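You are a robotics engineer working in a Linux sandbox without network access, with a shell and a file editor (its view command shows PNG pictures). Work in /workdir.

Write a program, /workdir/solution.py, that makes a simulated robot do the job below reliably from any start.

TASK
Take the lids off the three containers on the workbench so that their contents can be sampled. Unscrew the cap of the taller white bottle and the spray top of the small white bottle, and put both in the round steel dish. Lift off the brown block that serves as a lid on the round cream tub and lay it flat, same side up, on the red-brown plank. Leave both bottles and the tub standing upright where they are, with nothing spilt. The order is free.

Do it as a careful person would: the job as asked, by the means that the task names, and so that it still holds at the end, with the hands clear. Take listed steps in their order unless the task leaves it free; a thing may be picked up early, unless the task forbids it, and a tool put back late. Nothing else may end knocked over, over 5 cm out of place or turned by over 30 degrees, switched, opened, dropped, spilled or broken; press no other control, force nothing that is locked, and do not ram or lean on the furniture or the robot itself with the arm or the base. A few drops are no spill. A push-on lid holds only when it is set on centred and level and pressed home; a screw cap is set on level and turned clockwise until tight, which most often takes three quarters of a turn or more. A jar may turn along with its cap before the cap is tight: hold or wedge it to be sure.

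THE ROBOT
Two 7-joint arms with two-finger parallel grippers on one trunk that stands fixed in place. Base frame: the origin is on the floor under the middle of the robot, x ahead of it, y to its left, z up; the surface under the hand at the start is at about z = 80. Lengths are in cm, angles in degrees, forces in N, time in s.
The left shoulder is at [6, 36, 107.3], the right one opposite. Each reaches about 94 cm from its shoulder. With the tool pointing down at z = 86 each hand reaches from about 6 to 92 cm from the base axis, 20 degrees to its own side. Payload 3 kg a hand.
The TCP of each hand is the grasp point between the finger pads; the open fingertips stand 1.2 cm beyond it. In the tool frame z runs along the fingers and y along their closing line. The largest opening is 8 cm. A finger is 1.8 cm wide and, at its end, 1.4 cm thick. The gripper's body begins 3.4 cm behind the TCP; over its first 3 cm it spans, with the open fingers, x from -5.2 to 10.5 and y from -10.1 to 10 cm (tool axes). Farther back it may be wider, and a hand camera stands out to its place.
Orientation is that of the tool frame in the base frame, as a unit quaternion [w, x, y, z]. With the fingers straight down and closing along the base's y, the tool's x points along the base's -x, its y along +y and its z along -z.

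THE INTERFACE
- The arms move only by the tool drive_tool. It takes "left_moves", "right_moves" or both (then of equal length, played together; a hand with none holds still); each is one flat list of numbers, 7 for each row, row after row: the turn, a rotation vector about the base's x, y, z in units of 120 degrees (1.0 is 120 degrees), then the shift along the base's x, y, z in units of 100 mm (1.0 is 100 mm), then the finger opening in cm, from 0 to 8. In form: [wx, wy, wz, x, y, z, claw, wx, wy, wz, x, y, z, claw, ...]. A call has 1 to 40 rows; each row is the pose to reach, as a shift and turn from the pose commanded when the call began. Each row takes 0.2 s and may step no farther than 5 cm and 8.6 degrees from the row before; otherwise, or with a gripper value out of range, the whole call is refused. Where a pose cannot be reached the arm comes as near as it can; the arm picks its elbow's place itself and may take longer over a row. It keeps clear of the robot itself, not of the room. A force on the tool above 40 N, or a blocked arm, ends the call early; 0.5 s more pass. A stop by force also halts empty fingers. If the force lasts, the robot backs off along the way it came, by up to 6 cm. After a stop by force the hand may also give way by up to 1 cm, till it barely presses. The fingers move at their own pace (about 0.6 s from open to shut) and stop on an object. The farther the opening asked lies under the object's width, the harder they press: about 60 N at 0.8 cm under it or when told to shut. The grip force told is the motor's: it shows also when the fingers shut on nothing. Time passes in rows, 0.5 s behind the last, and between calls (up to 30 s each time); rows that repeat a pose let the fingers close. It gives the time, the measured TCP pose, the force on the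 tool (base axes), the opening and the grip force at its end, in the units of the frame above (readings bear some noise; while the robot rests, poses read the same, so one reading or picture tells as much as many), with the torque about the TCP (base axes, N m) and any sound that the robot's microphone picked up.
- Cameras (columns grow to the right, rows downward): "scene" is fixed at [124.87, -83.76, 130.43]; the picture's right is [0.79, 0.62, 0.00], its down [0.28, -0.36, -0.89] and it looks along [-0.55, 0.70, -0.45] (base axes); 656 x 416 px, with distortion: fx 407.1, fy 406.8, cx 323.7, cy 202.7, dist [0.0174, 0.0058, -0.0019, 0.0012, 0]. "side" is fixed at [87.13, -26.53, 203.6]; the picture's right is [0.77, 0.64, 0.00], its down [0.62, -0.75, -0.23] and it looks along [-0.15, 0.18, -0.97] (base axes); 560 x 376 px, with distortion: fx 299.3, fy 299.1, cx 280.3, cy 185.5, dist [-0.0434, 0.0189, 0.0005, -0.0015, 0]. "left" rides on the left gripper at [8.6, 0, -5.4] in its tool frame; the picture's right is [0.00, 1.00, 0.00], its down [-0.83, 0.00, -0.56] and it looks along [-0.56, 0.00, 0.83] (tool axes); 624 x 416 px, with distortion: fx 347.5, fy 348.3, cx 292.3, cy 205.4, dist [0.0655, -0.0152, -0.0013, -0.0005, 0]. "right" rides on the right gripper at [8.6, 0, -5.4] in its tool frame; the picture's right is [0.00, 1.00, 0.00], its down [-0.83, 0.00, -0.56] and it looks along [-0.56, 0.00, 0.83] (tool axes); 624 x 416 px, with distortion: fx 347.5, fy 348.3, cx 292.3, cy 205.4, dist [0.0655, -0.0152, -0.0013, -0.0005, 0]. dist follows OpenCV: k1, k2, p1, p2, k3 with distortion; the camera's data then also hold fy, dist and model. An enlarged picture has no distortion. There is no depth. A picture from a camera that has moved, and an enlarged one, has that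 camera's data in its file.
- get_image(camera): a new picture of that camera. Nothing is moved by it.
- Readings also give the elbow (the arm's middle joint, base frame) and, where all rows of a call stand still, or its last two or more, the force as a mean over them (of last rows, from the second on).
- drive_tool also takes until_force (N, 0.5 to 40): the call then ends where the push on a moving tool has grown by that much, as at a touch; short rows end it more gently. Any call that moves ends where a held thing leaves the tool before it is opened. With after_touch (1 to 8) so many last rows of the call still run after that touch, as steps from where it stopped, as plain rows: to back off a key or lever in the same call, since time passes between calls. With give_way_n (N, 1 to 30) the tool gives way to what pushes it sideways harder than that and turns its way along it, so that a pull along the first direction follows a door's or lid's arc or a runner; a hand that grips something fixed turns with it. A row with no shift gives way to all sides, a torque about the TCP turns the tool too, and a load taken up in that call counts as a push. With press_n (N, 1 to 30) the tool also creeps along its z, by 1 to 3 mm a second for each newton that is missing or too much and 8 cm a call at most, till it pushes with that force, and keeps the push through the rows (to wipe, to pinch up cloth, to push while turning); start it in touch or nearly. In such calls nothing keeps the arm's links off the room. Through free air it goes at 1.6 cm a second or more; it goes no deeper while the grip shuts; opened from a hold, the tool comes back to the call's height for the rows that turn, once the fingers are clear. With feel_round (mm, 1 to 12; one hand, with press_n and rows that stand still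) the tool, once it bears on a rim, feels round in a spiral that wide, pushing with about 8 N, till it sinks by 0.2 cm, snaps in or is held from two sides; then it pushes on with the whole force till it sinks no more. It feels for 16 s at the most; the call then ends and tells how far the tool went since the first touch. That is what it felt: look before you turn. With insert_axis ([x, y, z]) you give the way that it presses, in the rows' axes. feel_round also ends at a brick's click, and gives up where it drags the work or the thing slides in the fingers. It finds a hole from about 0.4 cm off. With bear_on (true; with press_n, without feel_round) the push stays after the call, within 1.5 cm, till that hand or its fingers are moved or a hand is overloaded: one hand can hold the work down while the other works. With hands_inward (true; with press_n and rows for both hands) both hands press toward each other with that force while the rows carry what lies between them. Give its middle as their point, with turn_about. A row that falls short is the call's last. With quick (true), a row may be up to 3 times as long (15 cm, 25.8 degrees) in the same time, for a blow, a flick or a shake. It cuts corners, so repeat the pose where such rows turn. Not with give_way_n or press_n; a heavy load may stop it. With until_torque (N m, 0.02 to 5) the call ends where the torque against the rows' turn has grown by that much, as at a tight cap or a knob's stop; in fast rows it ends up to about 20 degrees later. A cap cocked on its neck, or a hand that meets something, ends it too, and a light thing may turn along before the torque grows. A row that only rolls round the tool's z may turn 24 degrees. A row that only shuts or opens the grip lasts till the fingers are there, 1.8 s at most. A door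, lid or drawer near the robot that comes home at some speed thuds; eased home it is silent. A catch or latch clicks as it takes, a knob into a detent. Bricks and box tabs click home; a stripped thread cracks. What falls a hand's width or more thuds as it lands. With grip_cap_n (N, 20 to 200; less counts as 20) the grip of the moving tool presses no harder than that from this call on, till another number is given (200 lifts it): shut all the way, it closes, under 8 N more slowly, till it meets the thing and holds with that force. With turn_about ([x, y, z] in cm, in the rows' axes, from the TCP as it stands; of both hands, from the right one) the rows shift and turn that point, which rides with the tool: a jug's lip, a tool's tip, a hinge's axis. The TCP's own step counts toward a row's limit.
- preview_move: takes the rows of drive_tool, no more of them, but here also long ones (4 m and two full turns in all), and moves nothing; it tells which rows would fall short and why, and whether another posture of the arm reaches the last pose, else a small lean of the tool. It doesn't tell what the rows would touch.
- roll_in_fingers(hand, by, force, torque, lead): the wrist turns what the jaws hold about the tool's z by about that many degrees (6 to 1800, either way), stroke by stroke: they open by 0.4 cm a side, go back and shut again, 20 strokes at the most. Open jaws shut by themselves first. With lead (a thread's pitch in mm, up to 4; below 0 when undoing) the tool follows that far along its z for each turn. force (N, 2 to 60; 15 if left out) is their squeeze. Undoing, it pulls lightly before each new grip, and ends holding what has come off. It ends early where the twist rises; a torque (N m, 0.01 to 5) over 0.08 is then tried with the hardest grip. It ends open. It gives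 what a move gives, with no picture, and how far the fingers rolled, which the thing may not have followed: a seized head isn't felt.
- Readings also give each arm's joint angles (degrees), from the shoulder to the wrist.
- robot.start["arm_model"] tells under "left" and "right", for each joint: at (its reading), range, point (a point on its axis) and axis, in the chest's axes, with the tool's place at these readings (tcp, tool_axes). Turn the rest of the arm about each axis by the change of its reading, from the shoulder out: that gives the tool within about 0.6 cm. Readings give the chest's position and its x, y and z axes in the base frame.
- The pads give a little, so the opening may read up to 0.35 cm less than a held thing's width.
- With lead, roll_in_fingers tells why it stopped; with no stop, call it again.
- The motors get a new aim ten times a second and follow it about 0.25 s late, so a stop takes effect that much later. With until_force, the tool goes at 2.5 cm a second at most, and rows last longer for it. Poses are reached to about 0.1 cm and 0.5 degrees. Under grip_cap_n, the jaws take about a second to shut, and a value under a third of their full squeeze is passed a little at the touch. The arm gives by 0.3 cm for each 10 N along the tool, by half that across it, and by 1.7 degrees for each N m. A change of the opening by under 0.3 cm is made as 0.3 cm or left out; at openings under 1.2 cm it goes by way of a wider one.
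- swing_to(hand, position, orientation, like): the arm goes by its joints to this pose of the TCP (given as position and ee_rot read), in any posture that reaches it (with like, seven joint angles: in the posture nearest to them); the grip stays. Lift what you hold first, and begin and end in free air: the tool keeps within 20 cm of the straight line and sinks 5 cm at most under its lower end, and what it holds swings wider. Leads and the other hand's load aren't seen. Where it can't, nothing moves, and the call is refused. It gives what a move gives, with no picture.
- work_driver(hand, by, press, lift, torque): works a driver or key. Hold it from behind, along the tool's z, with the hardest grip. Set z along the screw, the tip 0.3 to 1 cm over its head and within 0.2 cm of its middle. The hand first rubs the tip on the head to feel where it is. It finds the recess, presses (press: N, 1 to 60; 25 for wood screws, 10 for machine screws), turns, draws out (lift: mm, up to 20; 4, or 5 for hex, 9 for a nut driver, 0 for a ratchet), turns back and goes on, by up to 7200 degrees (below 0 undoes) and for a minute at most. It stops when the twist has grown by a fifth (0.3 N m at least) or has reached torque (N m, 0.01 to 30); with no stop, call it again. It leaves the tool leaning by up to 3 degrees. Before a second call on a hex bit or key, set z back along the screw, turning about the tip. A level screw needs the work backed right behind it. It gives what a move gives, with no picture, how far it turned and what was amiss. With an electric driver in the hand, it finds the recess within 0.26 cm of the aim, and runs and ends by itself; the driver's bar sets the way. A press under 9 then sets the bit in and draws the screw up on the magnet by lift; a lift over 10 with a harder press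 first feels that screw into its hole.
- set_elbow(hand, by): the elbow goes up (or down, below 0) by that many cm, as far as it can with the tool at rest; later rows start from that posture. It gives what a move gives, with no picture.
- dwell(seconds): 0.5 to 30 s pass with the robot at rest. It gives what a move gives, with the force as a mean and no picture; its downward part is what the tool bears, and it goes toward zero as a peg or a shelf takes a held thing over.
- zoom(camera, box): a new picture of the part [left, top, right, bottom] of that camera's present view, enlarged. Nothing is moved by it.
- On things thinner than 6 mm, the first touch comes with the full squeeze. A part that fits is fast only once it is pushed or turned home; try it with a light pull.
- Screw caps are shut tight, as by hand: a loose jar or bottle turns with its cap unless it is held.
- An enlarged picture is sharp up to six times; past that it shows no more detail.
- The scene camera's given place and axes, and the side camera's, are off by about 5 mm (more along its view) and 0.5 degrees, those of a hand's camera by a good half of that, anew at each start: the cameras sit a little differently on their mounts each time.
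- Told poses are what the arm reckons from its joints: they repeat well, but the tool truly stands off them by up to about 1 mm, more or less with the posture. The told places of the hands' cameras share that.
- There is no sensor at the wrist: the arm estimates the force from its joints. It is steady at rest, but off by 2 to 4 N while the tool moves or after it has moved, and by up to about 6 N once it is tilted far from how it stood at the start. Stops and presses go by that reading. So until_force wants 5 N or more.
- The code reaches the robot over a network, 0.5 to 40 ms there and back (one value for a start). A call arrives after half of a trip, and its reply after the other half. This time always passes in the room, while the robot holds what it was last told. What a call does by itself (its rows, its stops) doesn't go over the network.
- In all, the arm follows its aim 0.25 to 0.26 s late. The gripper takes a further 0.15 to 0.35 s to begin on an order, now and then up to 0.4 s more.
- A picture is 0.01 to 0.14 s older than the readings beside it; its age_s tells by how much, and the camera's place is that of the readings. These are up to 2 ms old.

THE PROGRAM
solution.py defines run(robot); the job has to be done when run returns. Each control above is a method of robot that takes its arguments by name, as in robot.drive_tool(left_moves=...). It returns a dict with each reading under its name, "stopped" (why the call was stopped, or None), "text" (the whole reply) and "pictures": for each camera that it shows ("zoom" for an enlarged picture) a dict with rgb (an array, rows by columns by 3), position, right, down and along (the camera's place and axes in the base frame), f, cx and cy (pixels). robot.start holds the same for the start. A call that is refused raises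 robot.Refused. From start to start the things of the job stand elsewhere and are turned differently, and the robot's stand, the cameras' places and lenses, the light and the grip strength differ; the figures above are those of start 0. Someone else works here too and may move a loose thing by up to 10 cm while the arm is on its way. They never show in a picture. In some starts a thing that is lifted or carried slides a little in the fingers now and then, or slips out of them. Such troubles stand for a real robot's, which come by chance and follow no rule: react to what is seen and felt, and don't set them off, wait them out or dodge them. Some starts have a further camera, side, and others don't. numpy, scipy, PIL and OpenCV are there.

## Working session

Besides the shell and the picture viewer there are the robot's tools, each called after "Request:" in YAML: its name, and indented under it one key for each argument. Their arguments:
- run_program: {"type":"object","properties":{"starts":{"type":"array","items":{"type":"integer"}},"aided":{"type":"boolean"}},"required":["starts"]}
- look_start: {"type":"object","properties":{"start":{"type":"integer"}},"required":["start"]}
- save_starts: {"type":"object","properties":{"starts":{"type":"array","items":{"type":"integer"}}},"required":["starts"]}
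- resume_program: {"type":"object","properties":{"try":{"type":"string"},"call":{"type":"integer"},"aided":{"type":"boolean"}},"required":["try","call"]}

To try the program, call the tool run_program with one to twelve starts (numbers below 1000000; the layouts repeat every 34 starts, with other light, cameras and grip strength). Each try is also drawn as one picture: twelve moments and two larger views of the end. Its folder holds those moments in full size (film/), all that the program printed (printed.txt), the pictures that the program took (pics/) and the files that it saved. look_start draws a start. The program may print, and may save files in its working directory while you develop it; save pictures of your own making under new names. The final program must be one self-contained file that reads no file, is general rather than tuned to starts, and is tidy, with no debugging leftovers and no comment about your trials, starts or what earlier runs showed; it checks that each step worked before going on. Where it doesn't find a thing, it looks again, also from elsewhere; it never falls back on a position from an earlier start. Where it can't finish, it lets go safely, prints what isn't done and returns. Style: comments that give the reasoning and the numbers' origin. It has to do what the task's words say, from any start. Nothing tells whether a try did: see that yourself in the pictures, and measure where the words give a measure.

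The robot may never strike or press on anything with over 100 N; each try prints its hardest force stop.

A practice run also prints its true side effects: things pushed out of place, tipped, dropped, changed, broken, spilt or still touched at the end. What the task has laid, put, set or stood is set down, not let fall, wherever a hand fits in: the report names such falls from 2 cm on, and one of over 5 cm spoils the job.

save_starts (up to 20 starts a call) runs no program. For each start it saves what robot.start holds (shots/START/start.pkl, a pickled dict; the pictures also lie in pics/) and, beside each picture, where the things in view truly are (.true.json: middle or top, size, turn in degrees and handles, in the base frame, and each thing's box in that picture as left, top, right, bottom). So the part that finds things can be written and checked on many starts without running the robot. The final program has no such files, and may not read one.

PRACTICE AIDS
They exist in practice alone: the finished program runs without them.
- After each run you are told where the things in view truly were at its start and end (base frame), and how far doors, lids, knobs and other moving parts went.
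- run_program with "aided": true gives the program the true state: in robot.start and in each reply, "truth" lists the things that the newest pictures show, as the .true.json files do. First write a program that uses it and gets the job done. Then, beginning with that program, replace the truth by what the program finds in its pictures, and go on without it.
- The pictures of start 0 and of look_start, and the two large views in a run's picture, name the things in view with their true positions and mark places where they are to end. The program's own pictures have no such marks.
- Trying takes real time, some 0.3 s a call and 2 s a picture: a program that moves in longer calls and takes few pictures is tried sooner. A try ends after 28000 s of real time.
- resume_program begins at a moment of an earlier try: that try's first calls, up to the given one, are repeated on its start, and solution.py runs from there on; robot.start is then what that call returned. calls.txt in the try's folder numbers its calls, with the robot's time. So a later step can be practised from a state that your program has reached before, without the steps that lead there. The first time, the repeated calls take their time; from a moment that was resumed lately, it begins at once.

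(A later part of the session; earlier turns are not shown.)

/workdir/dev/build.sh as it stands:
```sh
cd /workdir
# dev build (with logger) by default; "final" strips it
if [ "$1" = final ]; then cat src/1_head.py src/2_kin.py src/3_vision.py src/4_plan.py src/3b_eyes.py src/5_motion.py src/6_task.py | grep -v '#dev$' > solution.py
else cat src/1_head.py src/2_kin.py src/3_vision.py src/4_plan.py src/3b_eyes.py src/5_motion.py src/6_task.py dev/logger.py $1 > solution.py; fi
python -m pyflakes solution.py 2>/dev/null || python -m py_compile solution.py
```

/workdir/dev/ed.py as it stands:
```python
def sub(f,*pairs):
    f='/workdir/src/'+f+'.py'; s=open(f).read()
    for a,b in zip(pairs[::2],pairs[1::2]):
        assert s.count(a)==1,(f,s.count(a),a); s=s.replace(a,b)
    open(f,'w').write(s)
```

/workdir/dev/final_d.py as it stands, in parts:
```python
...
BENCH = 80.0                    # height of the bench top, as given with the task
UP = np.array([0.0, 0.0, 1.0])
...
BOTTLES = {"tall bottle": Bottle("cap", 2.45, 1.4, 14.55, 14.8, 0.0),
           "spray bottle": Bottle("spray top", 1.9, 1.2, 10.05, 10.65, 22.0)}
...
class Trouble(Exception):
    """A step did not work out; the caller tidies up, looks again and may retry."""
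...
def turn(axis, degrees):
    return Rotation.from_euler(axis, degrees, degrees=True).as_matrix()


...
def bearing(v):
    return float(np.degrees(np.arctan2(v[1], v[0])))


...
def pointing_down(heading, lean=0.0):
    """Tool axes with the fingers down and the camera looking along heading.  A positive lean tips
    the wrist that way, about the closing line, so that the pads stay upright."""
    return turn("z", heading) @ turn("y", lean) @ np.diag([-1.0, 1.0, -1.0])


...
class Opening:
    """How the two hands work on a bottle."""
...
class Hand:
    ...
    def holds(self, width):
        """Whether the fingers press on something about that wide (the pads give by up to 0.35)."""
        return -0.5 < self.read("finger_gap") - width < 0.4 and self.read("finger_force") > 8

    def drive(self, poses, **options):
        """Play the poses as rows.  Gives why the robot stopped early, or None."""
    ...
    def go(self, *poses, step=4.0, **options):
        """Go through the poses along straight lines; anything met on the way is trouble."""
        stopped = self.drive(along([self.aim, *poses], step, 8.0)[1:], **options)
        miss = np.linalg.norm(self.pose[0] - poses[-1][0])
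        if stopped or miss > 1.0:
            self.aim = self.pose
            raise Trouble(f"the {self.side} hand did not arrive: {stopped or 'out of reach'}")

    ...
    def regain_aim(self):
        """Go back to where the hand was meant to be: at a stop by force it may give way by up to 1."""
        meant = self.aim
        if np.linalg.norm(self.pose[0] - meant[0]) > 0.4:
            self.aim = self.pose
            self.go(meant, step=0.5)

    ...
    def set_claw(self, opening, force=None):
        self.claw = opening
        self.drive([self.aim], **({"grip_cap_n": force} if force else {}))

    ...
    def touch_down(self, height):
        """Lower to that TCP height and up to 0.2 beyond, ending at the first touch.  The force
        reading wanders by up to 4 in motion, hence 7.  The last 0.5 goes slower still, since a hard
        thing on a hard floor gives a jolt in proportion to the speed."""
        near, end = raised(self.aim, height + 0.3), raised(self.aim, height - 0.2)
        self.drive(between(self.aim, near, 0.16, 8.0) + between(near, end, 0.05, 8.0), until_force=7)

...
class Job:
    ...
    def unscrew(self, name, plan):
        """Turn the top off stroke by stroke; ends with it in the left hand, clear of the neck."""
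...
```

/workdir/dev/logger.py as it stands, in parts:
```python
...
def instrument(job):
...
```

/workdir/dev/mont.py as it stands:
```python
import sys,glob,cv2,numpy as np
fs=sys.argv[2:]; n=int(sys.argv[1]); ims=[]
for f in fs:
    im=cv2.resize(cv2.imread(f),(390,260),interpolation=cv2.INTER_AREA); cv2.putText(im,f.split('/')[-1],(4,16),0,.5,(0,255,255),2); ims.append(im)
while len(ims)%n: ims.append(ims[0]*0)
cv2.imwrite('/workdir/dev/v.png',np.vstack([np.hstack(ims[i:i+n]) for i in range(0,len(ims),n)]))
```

View /workdir/dev/v.png

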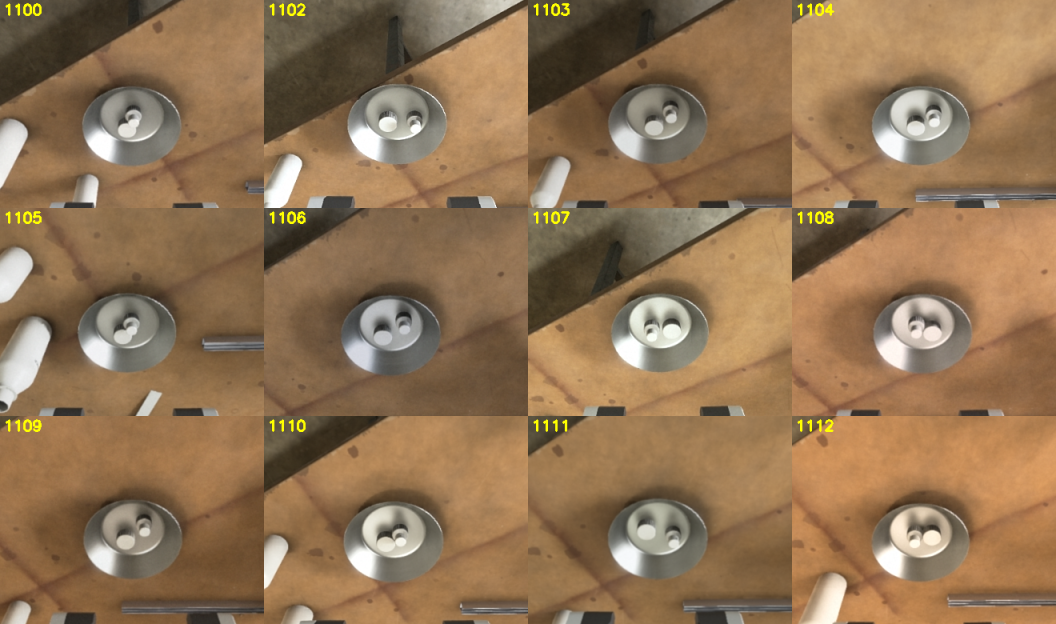

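```bash
cd /workdir && cmp solution.py dev/final_d.py; ls runs/076_start1110/pics/*.png | xargs -n1 basename | tr '\n' ' '; echo; ls runs/076_start1111/pics/*.png | xargs -n1 basename | tr '\n' ' '; echo; sed -n 170,235p runs/076_start1110/calls.txt | awk '{printf "%s:%s:%s  ",$1,$2,substr($4,1,5)}'
```

```text
000_left.png 000_right.png 000_scene.png 000_side.png 001_left.png 004_left.png 008_left.png 011_left.png 015_right.png 018_right.png 022_right.png 025_right.png 032_right.png 035_right.png 041_right.png 043_right.png 050_right.png 056_right.png 060_right.png 066_left.png 069_left.png 074_left.png 077_left.png 087_left.png 089_left.png 098_left.png 100_left.png 102_right.png 110_left.png 142_left.png 148_left.png 154_right.png 163_left.png 167_left.png 169_left.png 179_left.png 181_left.png 185_left.png 188_left.png 196_left.png 198_left.png 200_right.png 208_left.png 241_right.png 249_left.png 252_left.png 260_left.png 262_left.png 264_right.png 272_left.png 281_left.png 286_left.png 292_right.png 300_left.png 303_left.png 306_left.png 309_left.png 315_right.png 318_right.png 321_right.png 
000_left.png 000_right.png 000_scene.png 000_side.png 001_left.png 004_left.png 008_left.png 011_left.png 015_right.png 018_right.png 022_right.png 025_right.png 032_right.png 035_right.png 041_right.png 043_right.png 050_right.png 056_right.png 060_right.png 066_left.png 069_left.png 078_left.png 080_left.png 082_right.png 091_left.png 124_right.png 133_left.png 136_left.png 140_left.png 143_left.png 146_left.png 152_left.png 154_left.png 160_left.png 166_left.png 169_left.png 173_left.png 176_left.png 181_left.png 183_left.png 193_left.png 195_left.png 202_left.png 205_left.png 207_right.png 214_left.png 244_left.png 249_left.png 255_right.png 263_left.png 268_left.png 270_left.png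 279_left.png 281_left.png 285_left.png 288_left.png 291_left.png 296_right.png 299_right.png 302_right.png 
170:225.4:drive  171:225.4:get_i  172:226.6:drive  173:229.7:drive  174:230.9:drive  175:231.8:drive  176:233.9:swing  177:234.6:drive  178:234.6:get_i  179:235.7:drive  180:238.0:drive  181:239.1:drive  182:242.0:drive  183:242.8:drive  184:243.4:drive  185:244.8:drive  186:247.7:drive  187:248.8:drive  188:252.1:drive  189:253.4:drive  190:254.7:drive  191:255.8:drive  192:259.2:drive  193:260.7:drive  194:263.6:drive  195:264.3:drive  196:265.0:drive  197:265.9:drive  198:268.8:drive  199:269.7:drive  200:271.1:drive  201:272.1:drive  202:273.4:drive  203:274.5:drive  204:276.6:swing  205:277.3:drive  206:278.4:drive  207:279.7:drive  208:279.8:get_i  209:280.9:drive  210:282.4:drive  211:285.0:swing  212:286.9:swing  213:287.6:drive  214:289.1:swing  215:289.8:drive  216:289.8:get_i  217:291.2:swing  218:291.9:drive  219:291.9:get_i  220:295.0:swing  221:295.7:drive  222:296.4:drive  223:299.0:swing  224:300.9:swing  225:301.6:drive  226:301.6:get_i  227:302.6:drive  228:302.6:get_i  229:304.7:drive  230:304.7:get_i  231:305.9:drive  232:309.2:drive  233:310.4:drive  234:311.3:drive  235:313.4:swing  
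```

View /workdir/runs/076_start1110/film.png

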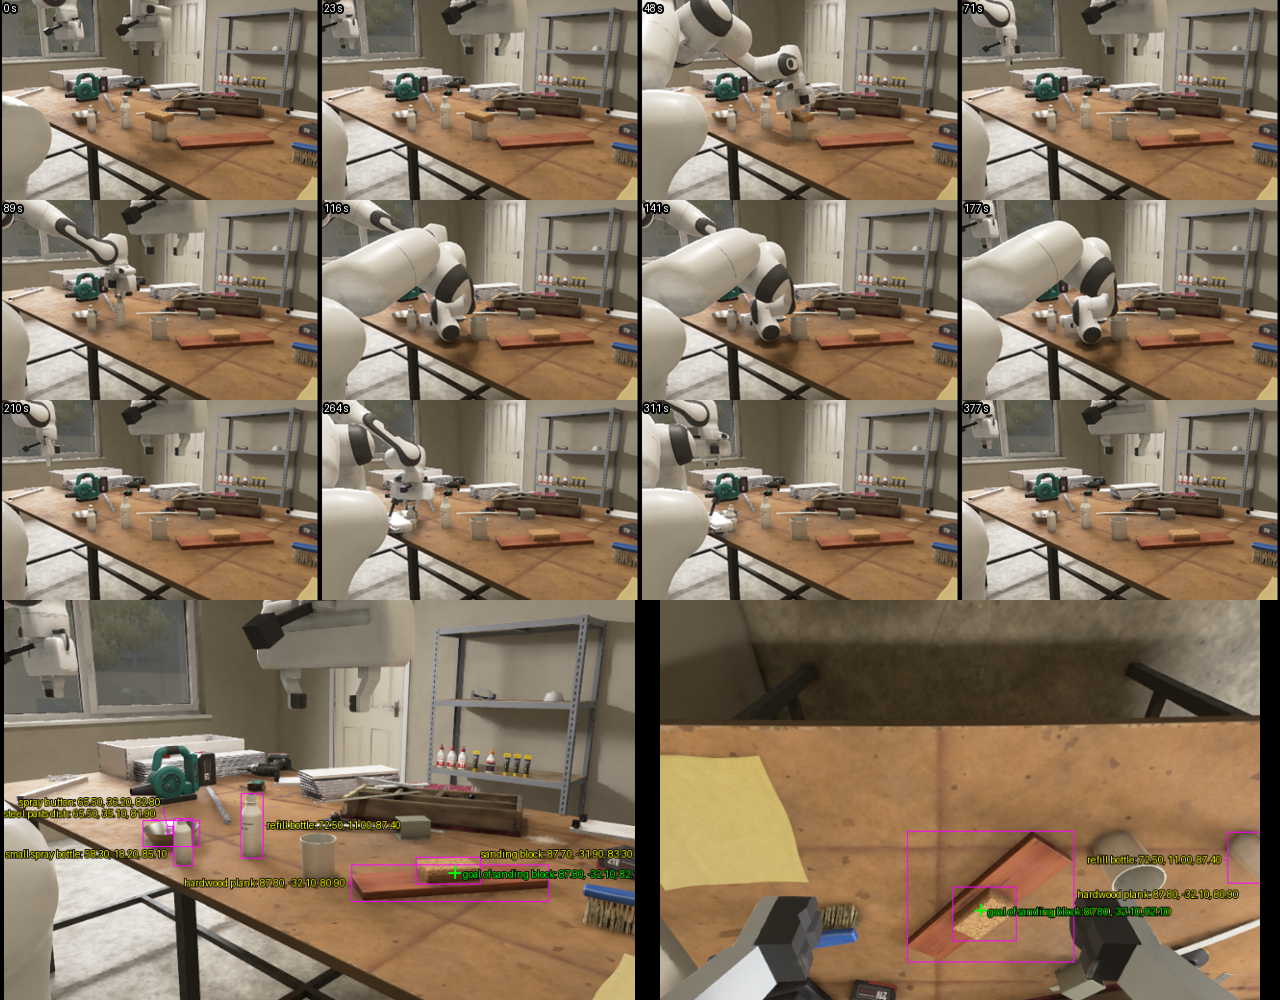

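```bash
cd /workdir && cat > solution.py <<'E'
def run(robot):
    r=robot.start
    def show(r): print(r['t'],r['stopped'],r['left_position'],r['left_contact_force'],r['left_finger_gap'],r['left_finger_force'],'| R',r['right_position'],r['right_contact_force'])
    show(r); show(robot.dwell(seconds=0.5)); show(robot.dwell(seconds=1))
    print([(t['name'],t['centre'],t['tilt']) for t in robot.get_image(camera='left').get('truth',[]) if 'spray' in t['name']])
E
python dev/mont.py 4 runs/076_start1111/pics/{091_left,124_right,133_left,136_left,140_left,146_left,154_left,166_left}.png; cp dev/v.png dev/v2.png
```

```text
(no output)
```

Request:
resume_program:
  try: "076_start1110"
  call: 201
  aided: true

```text
start 1110: the program crashed; ended at 275 s after 3 calls; force stops 0; side effects: spray bottle is still touched; spray button is still touched; picture: runs/077_start1110/film.png
truly, at the start (base frame, cm): refill bottle middle [72.3, 10.9, 87.4], turned -88.0 degrees; steel parts dish middle [65.5, 35.1, 81.9], turned 56.0 degrees; small spray bottle middle [58.3, 18.1, 85.1], turned 100.0 degrees; sanding block middle [73.0, -10.0, 90.0], turned 90.0 degrees; hardwood plank middle [87.8, -32.1, 80.9], turned 143.0 degrees; spray button middle [58.3, 18.1, 91.5], slid to -0.0 (shut 0.0, open 0.4); sprayer collar middle [58.3, 18.1, 89.8], turned 100.0 degrees; bottle cap middle [72.3, 10.9, 94.3], turned -88.0 degrees; screw tub middle [73.0, -10.0, 84.3], turned 90.0 degrees
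truly, at the end (base frame, cm): refill bottle middle [72.5, 11.0, 87.4], turned -87.0 degrees; steel parts dish middle [65.5, 35.1, 81.9], turned 56.0 degrees; small spray bottle middle [58.3, 18.1, 86.3], turned 99.0 degrees; sanding block middle [87.7, -31.9, 83.3], turned 143.0 degrees; hardwood plank middle [87.8, -32.1, 80.9], turned 143.0 degrees; sprayer collar middle [58.2, 18.1, 91.3], turned -7.0 degrees; spray button middle [58.1, 18.1, 93.0], slid to -0.0 (shut 0.0, open 0.4); bottle cap middle [65.7, 33.6, 81.2], turned -88.0 degrees; screw tub middle [73.0, -10.0, 84.3], turned 90.0 degrees
truly, parts that move: spray button slides from 0 (shut) to 4 (open) mm: -0 at the start, -0 to -0 on the way, -0 at the end
272.1 None [58.31, 18.01, 90.16] [-1.3, -1.2, -1.2] 4.63 0.0 | R [58.28, 18.07, 85.91] [-3.1, 6.3, -0.1]
273.1 None [58.31, 18.01, 90.16] [-1.4, -1.2, -1.2] 4.63 0.1 | R [58.28, 18.07, 85.91] [-3.0, 6.2, -0.1]
274.6 None [58.31, 18.01, 90.16] [-1.6, -1.3, -1.3] 4.63 0.1 | R [58.28, 18.08, 85.91] [-2.9, 6.2, 0.0]
Traceback (most recent call last):
  File "solution.py", line 5, in run
    print([(t['name'],t['centre'],t['tilt']) for t in robot.get_image(camera='left').get('truth',[]) if 'spray' in t['name']])
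                                  ~^^^^^^^^
KeyError: 'tilt'
```

```bash
cd /workdir && cp dev/final_d.py solution.py && cmp solution.py dev/final_d.py && echo restored
```

```text
restored
```

View /workdir/dev/v2.png

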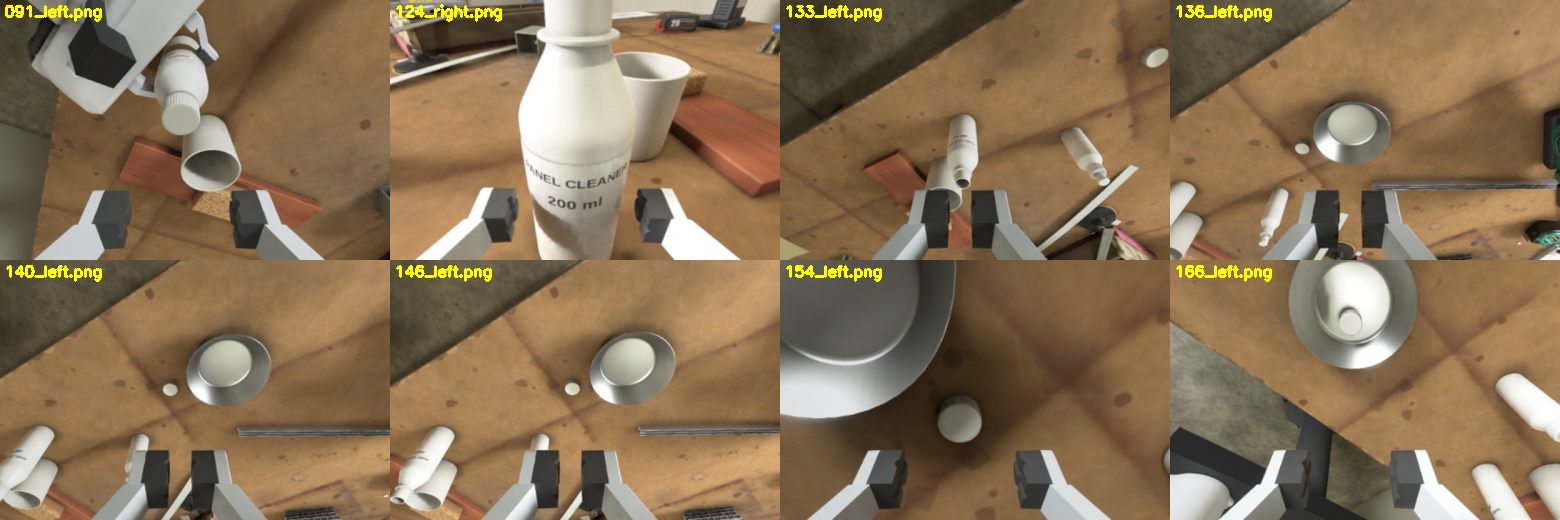

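```bash
cd /workdir; sed '/^def run(robot):/,$d' dev/final_d.py > dev/lib_d.py; cat > dev/exp_rise.py <<'E'


def run(robot):
    job=Job(robot); L,R=job.left,job.right; R.claw=0.0; bottle=BOTTLES['spray bottle']
    def show(tag,st=None):
        r=dict(job.reading); T={t['name']:t for t in robot.get_image(camera='left').get('truth',[])}
        print(f"{tag:7s}",r['t'],(st or '')[30:70],'L',r['left_position'],r['left_contact_force'],r['left_wrist_torque'][2],r['left_finger_gap'],'R',r['right_position'][2],r['right_contact_force'],r['right_finger_gap'],r['right_finger_force'],[(T[k]['centre'][2],T[k]['yaw']) for k in ('small spray bottle','sprayer collar') if k in T])
    show('start'); top,first=L.aim; stroke=90; pitch=0.1
    for n in range(4):
        L.set_claw(0.0,force=200); show('shut')
        loose=n>0; shares=np.linspace(0,1,13)[1:]
        rows=[(top+(pitch+0.25*loose)*min(1.0,0.4+s)*UP,turn('z',s*stroke)@first) for s in shares]
        show('stroke',L.drive(rows,**({'until_torque':0.6} if loose else {})))
        start=L.aim; show('pull',L.drive([(start[0]+0.7*UP,start[1])])); show('back',L.drive([(start[0]-0.25*UP,start[1])]))
        L.set_claw(3.6); top=top+pitch*UP; L.go((top,first))
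        if n==2: show('end'); break
E
cat dev/lib_d.py dev/exp_rise.py > solution.py
```

```text
(no output)
```

Request:
resume_program:
  try: "076_start1110"
  call: 180
  aided: true

```text
start 1110: the program ran to its end; ended at 268 s after 32 calls; force stops 0; side effects: spray bottle is still touched; picture: runs/078_start1110/film.png
truly, at the start (base frame, cm): refill bottle middle [72.3, 10.9, 87.4], turned -88.0 degrees; steel parts dish middle [65.5, 35.1, 81.9], turned 56.0 degrees; small spray bottle middle [58.3, 18.1, 85.1], turned 100.0 degrees; sanding block middle [73.0, -10.0, 90.0], turned 90.0 degrees; hardwood plank middle [87.8, -32.1, 80.9], turned 143.0 degrees; spray button middle [58.3, 18.1, 91.5], slid to -0.0 (shut 0.0, open 0.4); sprayer collar middle [58.3, 18.1, 89.8], turned 100.0 degrees; bottle cap middle [72.3, 10.9, 94.3], turned -88.0 degrees; screw tub middle [73.0, -10.0, 84.3], turned 90.0 degrees
truly, at the end (base frame, cm): refill bottle middle [72.5, 11.0, 87.4], turned -87.0 degrees; steel parts dish middle [65.5, 35.1, 81.9], turned 56.0 degrees; small spray bottle middle [58.3, 18.1, 86.1], turned 99.0 degrees; sanding block middle [87.7, -31.9, 83.3], turned 143.0 degrees; hardwood plank middle [87.8, -32.1, 80.9], turned 143.0 degrees; sprayer collar middle [58.3, 18.1, 91.1], turned 9.0 degrees; spray button middle [58.3, 18.1, 92.9], slid to -0.0 (shut 0.0, open 0.4); bottle cap middle [65.7, 33.6, 81.2], turned -88.0 degrees; screw tub middle [73.0, -10.0, 84.3], turned 90.0 degrees
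truly, parts that move: spray button slides from 0 (shut) to 4 (open) mm: -0 at the start, -0 to -0 on the way, -0 at the end
start   238.0  L [58.36, 18.1, 90.04] [-1.4, 0.1, 0.0] -0.05 4.17 R 85.92 [-3.6, 5.6, 1.0] 3.7 49.9 [(85.1, 99.0), (89.8, 99.0)]
shut    239.2  L [58.36, 18.03, 90.19] [-3.6, -0.8, 2.3] -0.08 2.29 R 85.92 [-3.2, 5.6, 2.4] 3.7 49.9 [(85.1, 99.0), (89.8, 99.0)]
stroke  242.1  L [58.34, 18.17, 90.29] [1.2, 1.1, 0.8] -0.09 2.29 R 85.92 [-4.2, 3.3, 3.8] 3.7 50.0 [(85.1, 99.0), (89.9, -170.0)]
pull    242.8  L [58.34, 18.21, 90.47] [2.6, 0.3, -9.9] -0.18 2.29 R 86.1 [-5.3, 3.5, 7.8] 3.7 50.0 [(85.3, 99.0), (90.1, -170.0)]
back    243.5  L [58.37, 18.13, 90.3] [-1.9, 3.3, 6.8] -0.08 2.29 R 85.93 [-4.7, 3.5, 4.9] 3.7 49.9 [(85.1, 99.0), (89.9, -170.0)]
shut    249.1  L [58.36, 18.02, 90.2] [-1.1, -2.2, -0.6] -0.19 2.33 R 85.93 [-3.4, 5.1, 4.6] 3.7 50.0 [(85.1, 99.0), (89.9, -170.0)]
stroke  252.0  L [58.38, 18.13, 90.36] [1.8, 2.1, -6.1] -0.16 2.33 R 86.0 [-4.2, 4.5, 5.5] 3.7 49.7 [(85.2, 99.0), (90.1, -81.0)]
pull    253.5  L [58.4, 18.09, 91.26] [-1.8, 2.1, 0.7] -0.05 2.33 R 85.81 [-3.0, 4.3, 0.9] 3.7 51.7 [(86.1, 99.0), (91.0, -81.0)]
back    254.2  L [58.43, 18.08, 90.87] [-2.7, 0.3, 11.9] -0.08 2.33 R 85.4 [-1.8, 4.5, -7.1] 3.7 52.4 [(85.7, 99.0), (90.6, -81.0)]
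shut    260.0  L [58.46, 17.84, 90.72] [-0.8, -3.6, 7.1] -0.17 2.29 R 85.48 [-3.2, 7.5, -9.4] 3.7 51.8 [(85.7, 99.0), (90.6, -81.0)]
stroke  262.9  L [58.6, 18.22, 90.97] [2.1, 1.9, 4.3] -0.21 2.29 R 85.64 [-6.5, 2.4, -7.3] 3.7 52.0 [(85.9, 99.0), (90.9, 9.0)]
pull    263.7  L [58.57, 18.31, 91.35] [3.7, 3.5, -4.4] -0.22 2.29 R 86.03 [-8.3, 2.0, 0.3] 3.7 51.9 [(86.3, 99.0), (91.3, 9.0)]
back    264.4  L [58.6, 18.2, 90.81] [1.0, 1.8, 8.4] 0.03 2.29 R 85.48 [-5.0, 2.7, -8.0] 3.7 52.4 [(85.7, 99.0), (90.7, 9.0)]
end     268.2  L [58.34, 18.07, 90.3] [-0.5, -0.2, -1.4] 0.0 3.6 R 85.85 [-3.3, 6.2, -0.6] 3.7 51.7 [(86.1, 99.0), (91.1, 9.0)]
```

```bash
cd /workdir && cp dev/final_d.py solution.py; cat $(ls -d runs/*_start1110 | tail -1)/printed.txt
```

```text
start   238.0  L [58.36, 18.1, 90.04] [-1.4, 0.1, 0.0] -0.05 4.17 R 85.92 [-3.6, 5.6, 1.0] 3.7 49.9 [(85.1, 99.0), (89.8, 99.0)]
shut    239.2  L [58.36, 18.03, 90.19] [-3.6, -0.8, 2.3] -0.08 2.29 R 85.92 [-3.2, 5.6, 2.4] 3.7 49.9 [(85.1, 99.0), (89.8, 99.0)]
stroke  242.1  L [58.34, 18.17, 90.29] [1.2, 1.1, 0.8] -0.09 2.29 R 85.92 [-4.2, 3.3, 3.8] 3.7 50.0 [(85.1, 99.0), (89.9, -170.0)]
pull    242.8  L [58.34, 18.21, 90.47] [2.6, 0.3, -9.9] -0.18 2.29 R 86.1 [-5.3, 3.5, 7.8] 3.7 50.0 [(85.3, 99.0), (90.1, -170.0)]
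back    243.5  L [58.37, 18.13, 90.3] [-1.9, 3.3, 6.8] -0.08 2.29 R 85.93 [-4.7, 3.5, 4.9] 3.7 49.9 [(85.1, 99.0), (89.9, -170.0)]
shut    249.1  L [58.36, 18.02, 90.2] [-1.1, -2.2, -0.6] -0.19 2.33 R 85.93 [-3.4, 5.1, 4.6] 3.7 50.0 [(85.1, 99.0), (89.9, -170.0)]
stroke  252.0  L [58.38, 18.13, 90.36] [1.8, 2.1, -6.1] -0.16 2.33 R 86.0 [-4.2, 4.5, 5.5] 3.7 49.7 [(85.2, 99.0), (90.1, -81.0)]
pull    253.5  L [58.4, 18.09, 91.26] [-1.8, 2.1, 0.7] -0.05 2.33 R 85.81 [-3.0, 4.3, 0.9] 3.7 51.7 [(86.1, 99.0), (91.0, -81.0)]
back    254.2  L [58.43, 18.08, 90.87] [-2.7, 0.3, 11.9] -0.08 2.33 R 85.4 [-1.8, 4.5, -7.1] 3.7 52.4 [(85.7, 99.0), (90.6, -81.0)]
shut    260.0  L [58.46, 17.84, 90.72] [-0.8, -3.6, 7.1] -0.17 2.29 R 85.48 [-3.2, 7.5, -9.4] 3.7 51.8 [(85.7, 99.0), (90.6, -81.0)]
stroke  262.9  L [58.6, 18.22, 90.97] [2.1, 1.9, 4.3] -0.21 2.29 R 85.64 [-6.5, 2.4, -7.3] 3.7 52.0 [(85.9, 99.0), (90.9, 9.0)]
pull    263.7  L [58.57, 18.31, 91.35] [3.7, 3.5, -4.4] -0.22 2.29 R 86.03 [-8.3, 2.0, 0.3] 3.7 51.9 [(86.3, 99.0), (91.3, 9.0)]
back    264.4  L [58.6, 18.2, 90.81] [1.0, 1.8, 8.4] 0.03 2.29 R 85.48 [-5.0, 2.7, -8.0] 3.7 52.4 [(85.7, 99.0), (90.7, 9.0)]
end     268.2  L [58.34, 18.07, 90.3] [-0.5, -0.2, -1.4] 0.0 3.6 R 85.85 [-3.3, 6.2, -0.6] 3.7 51.7 [(86.1, 99.0), (91.1, 9.0)]
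```

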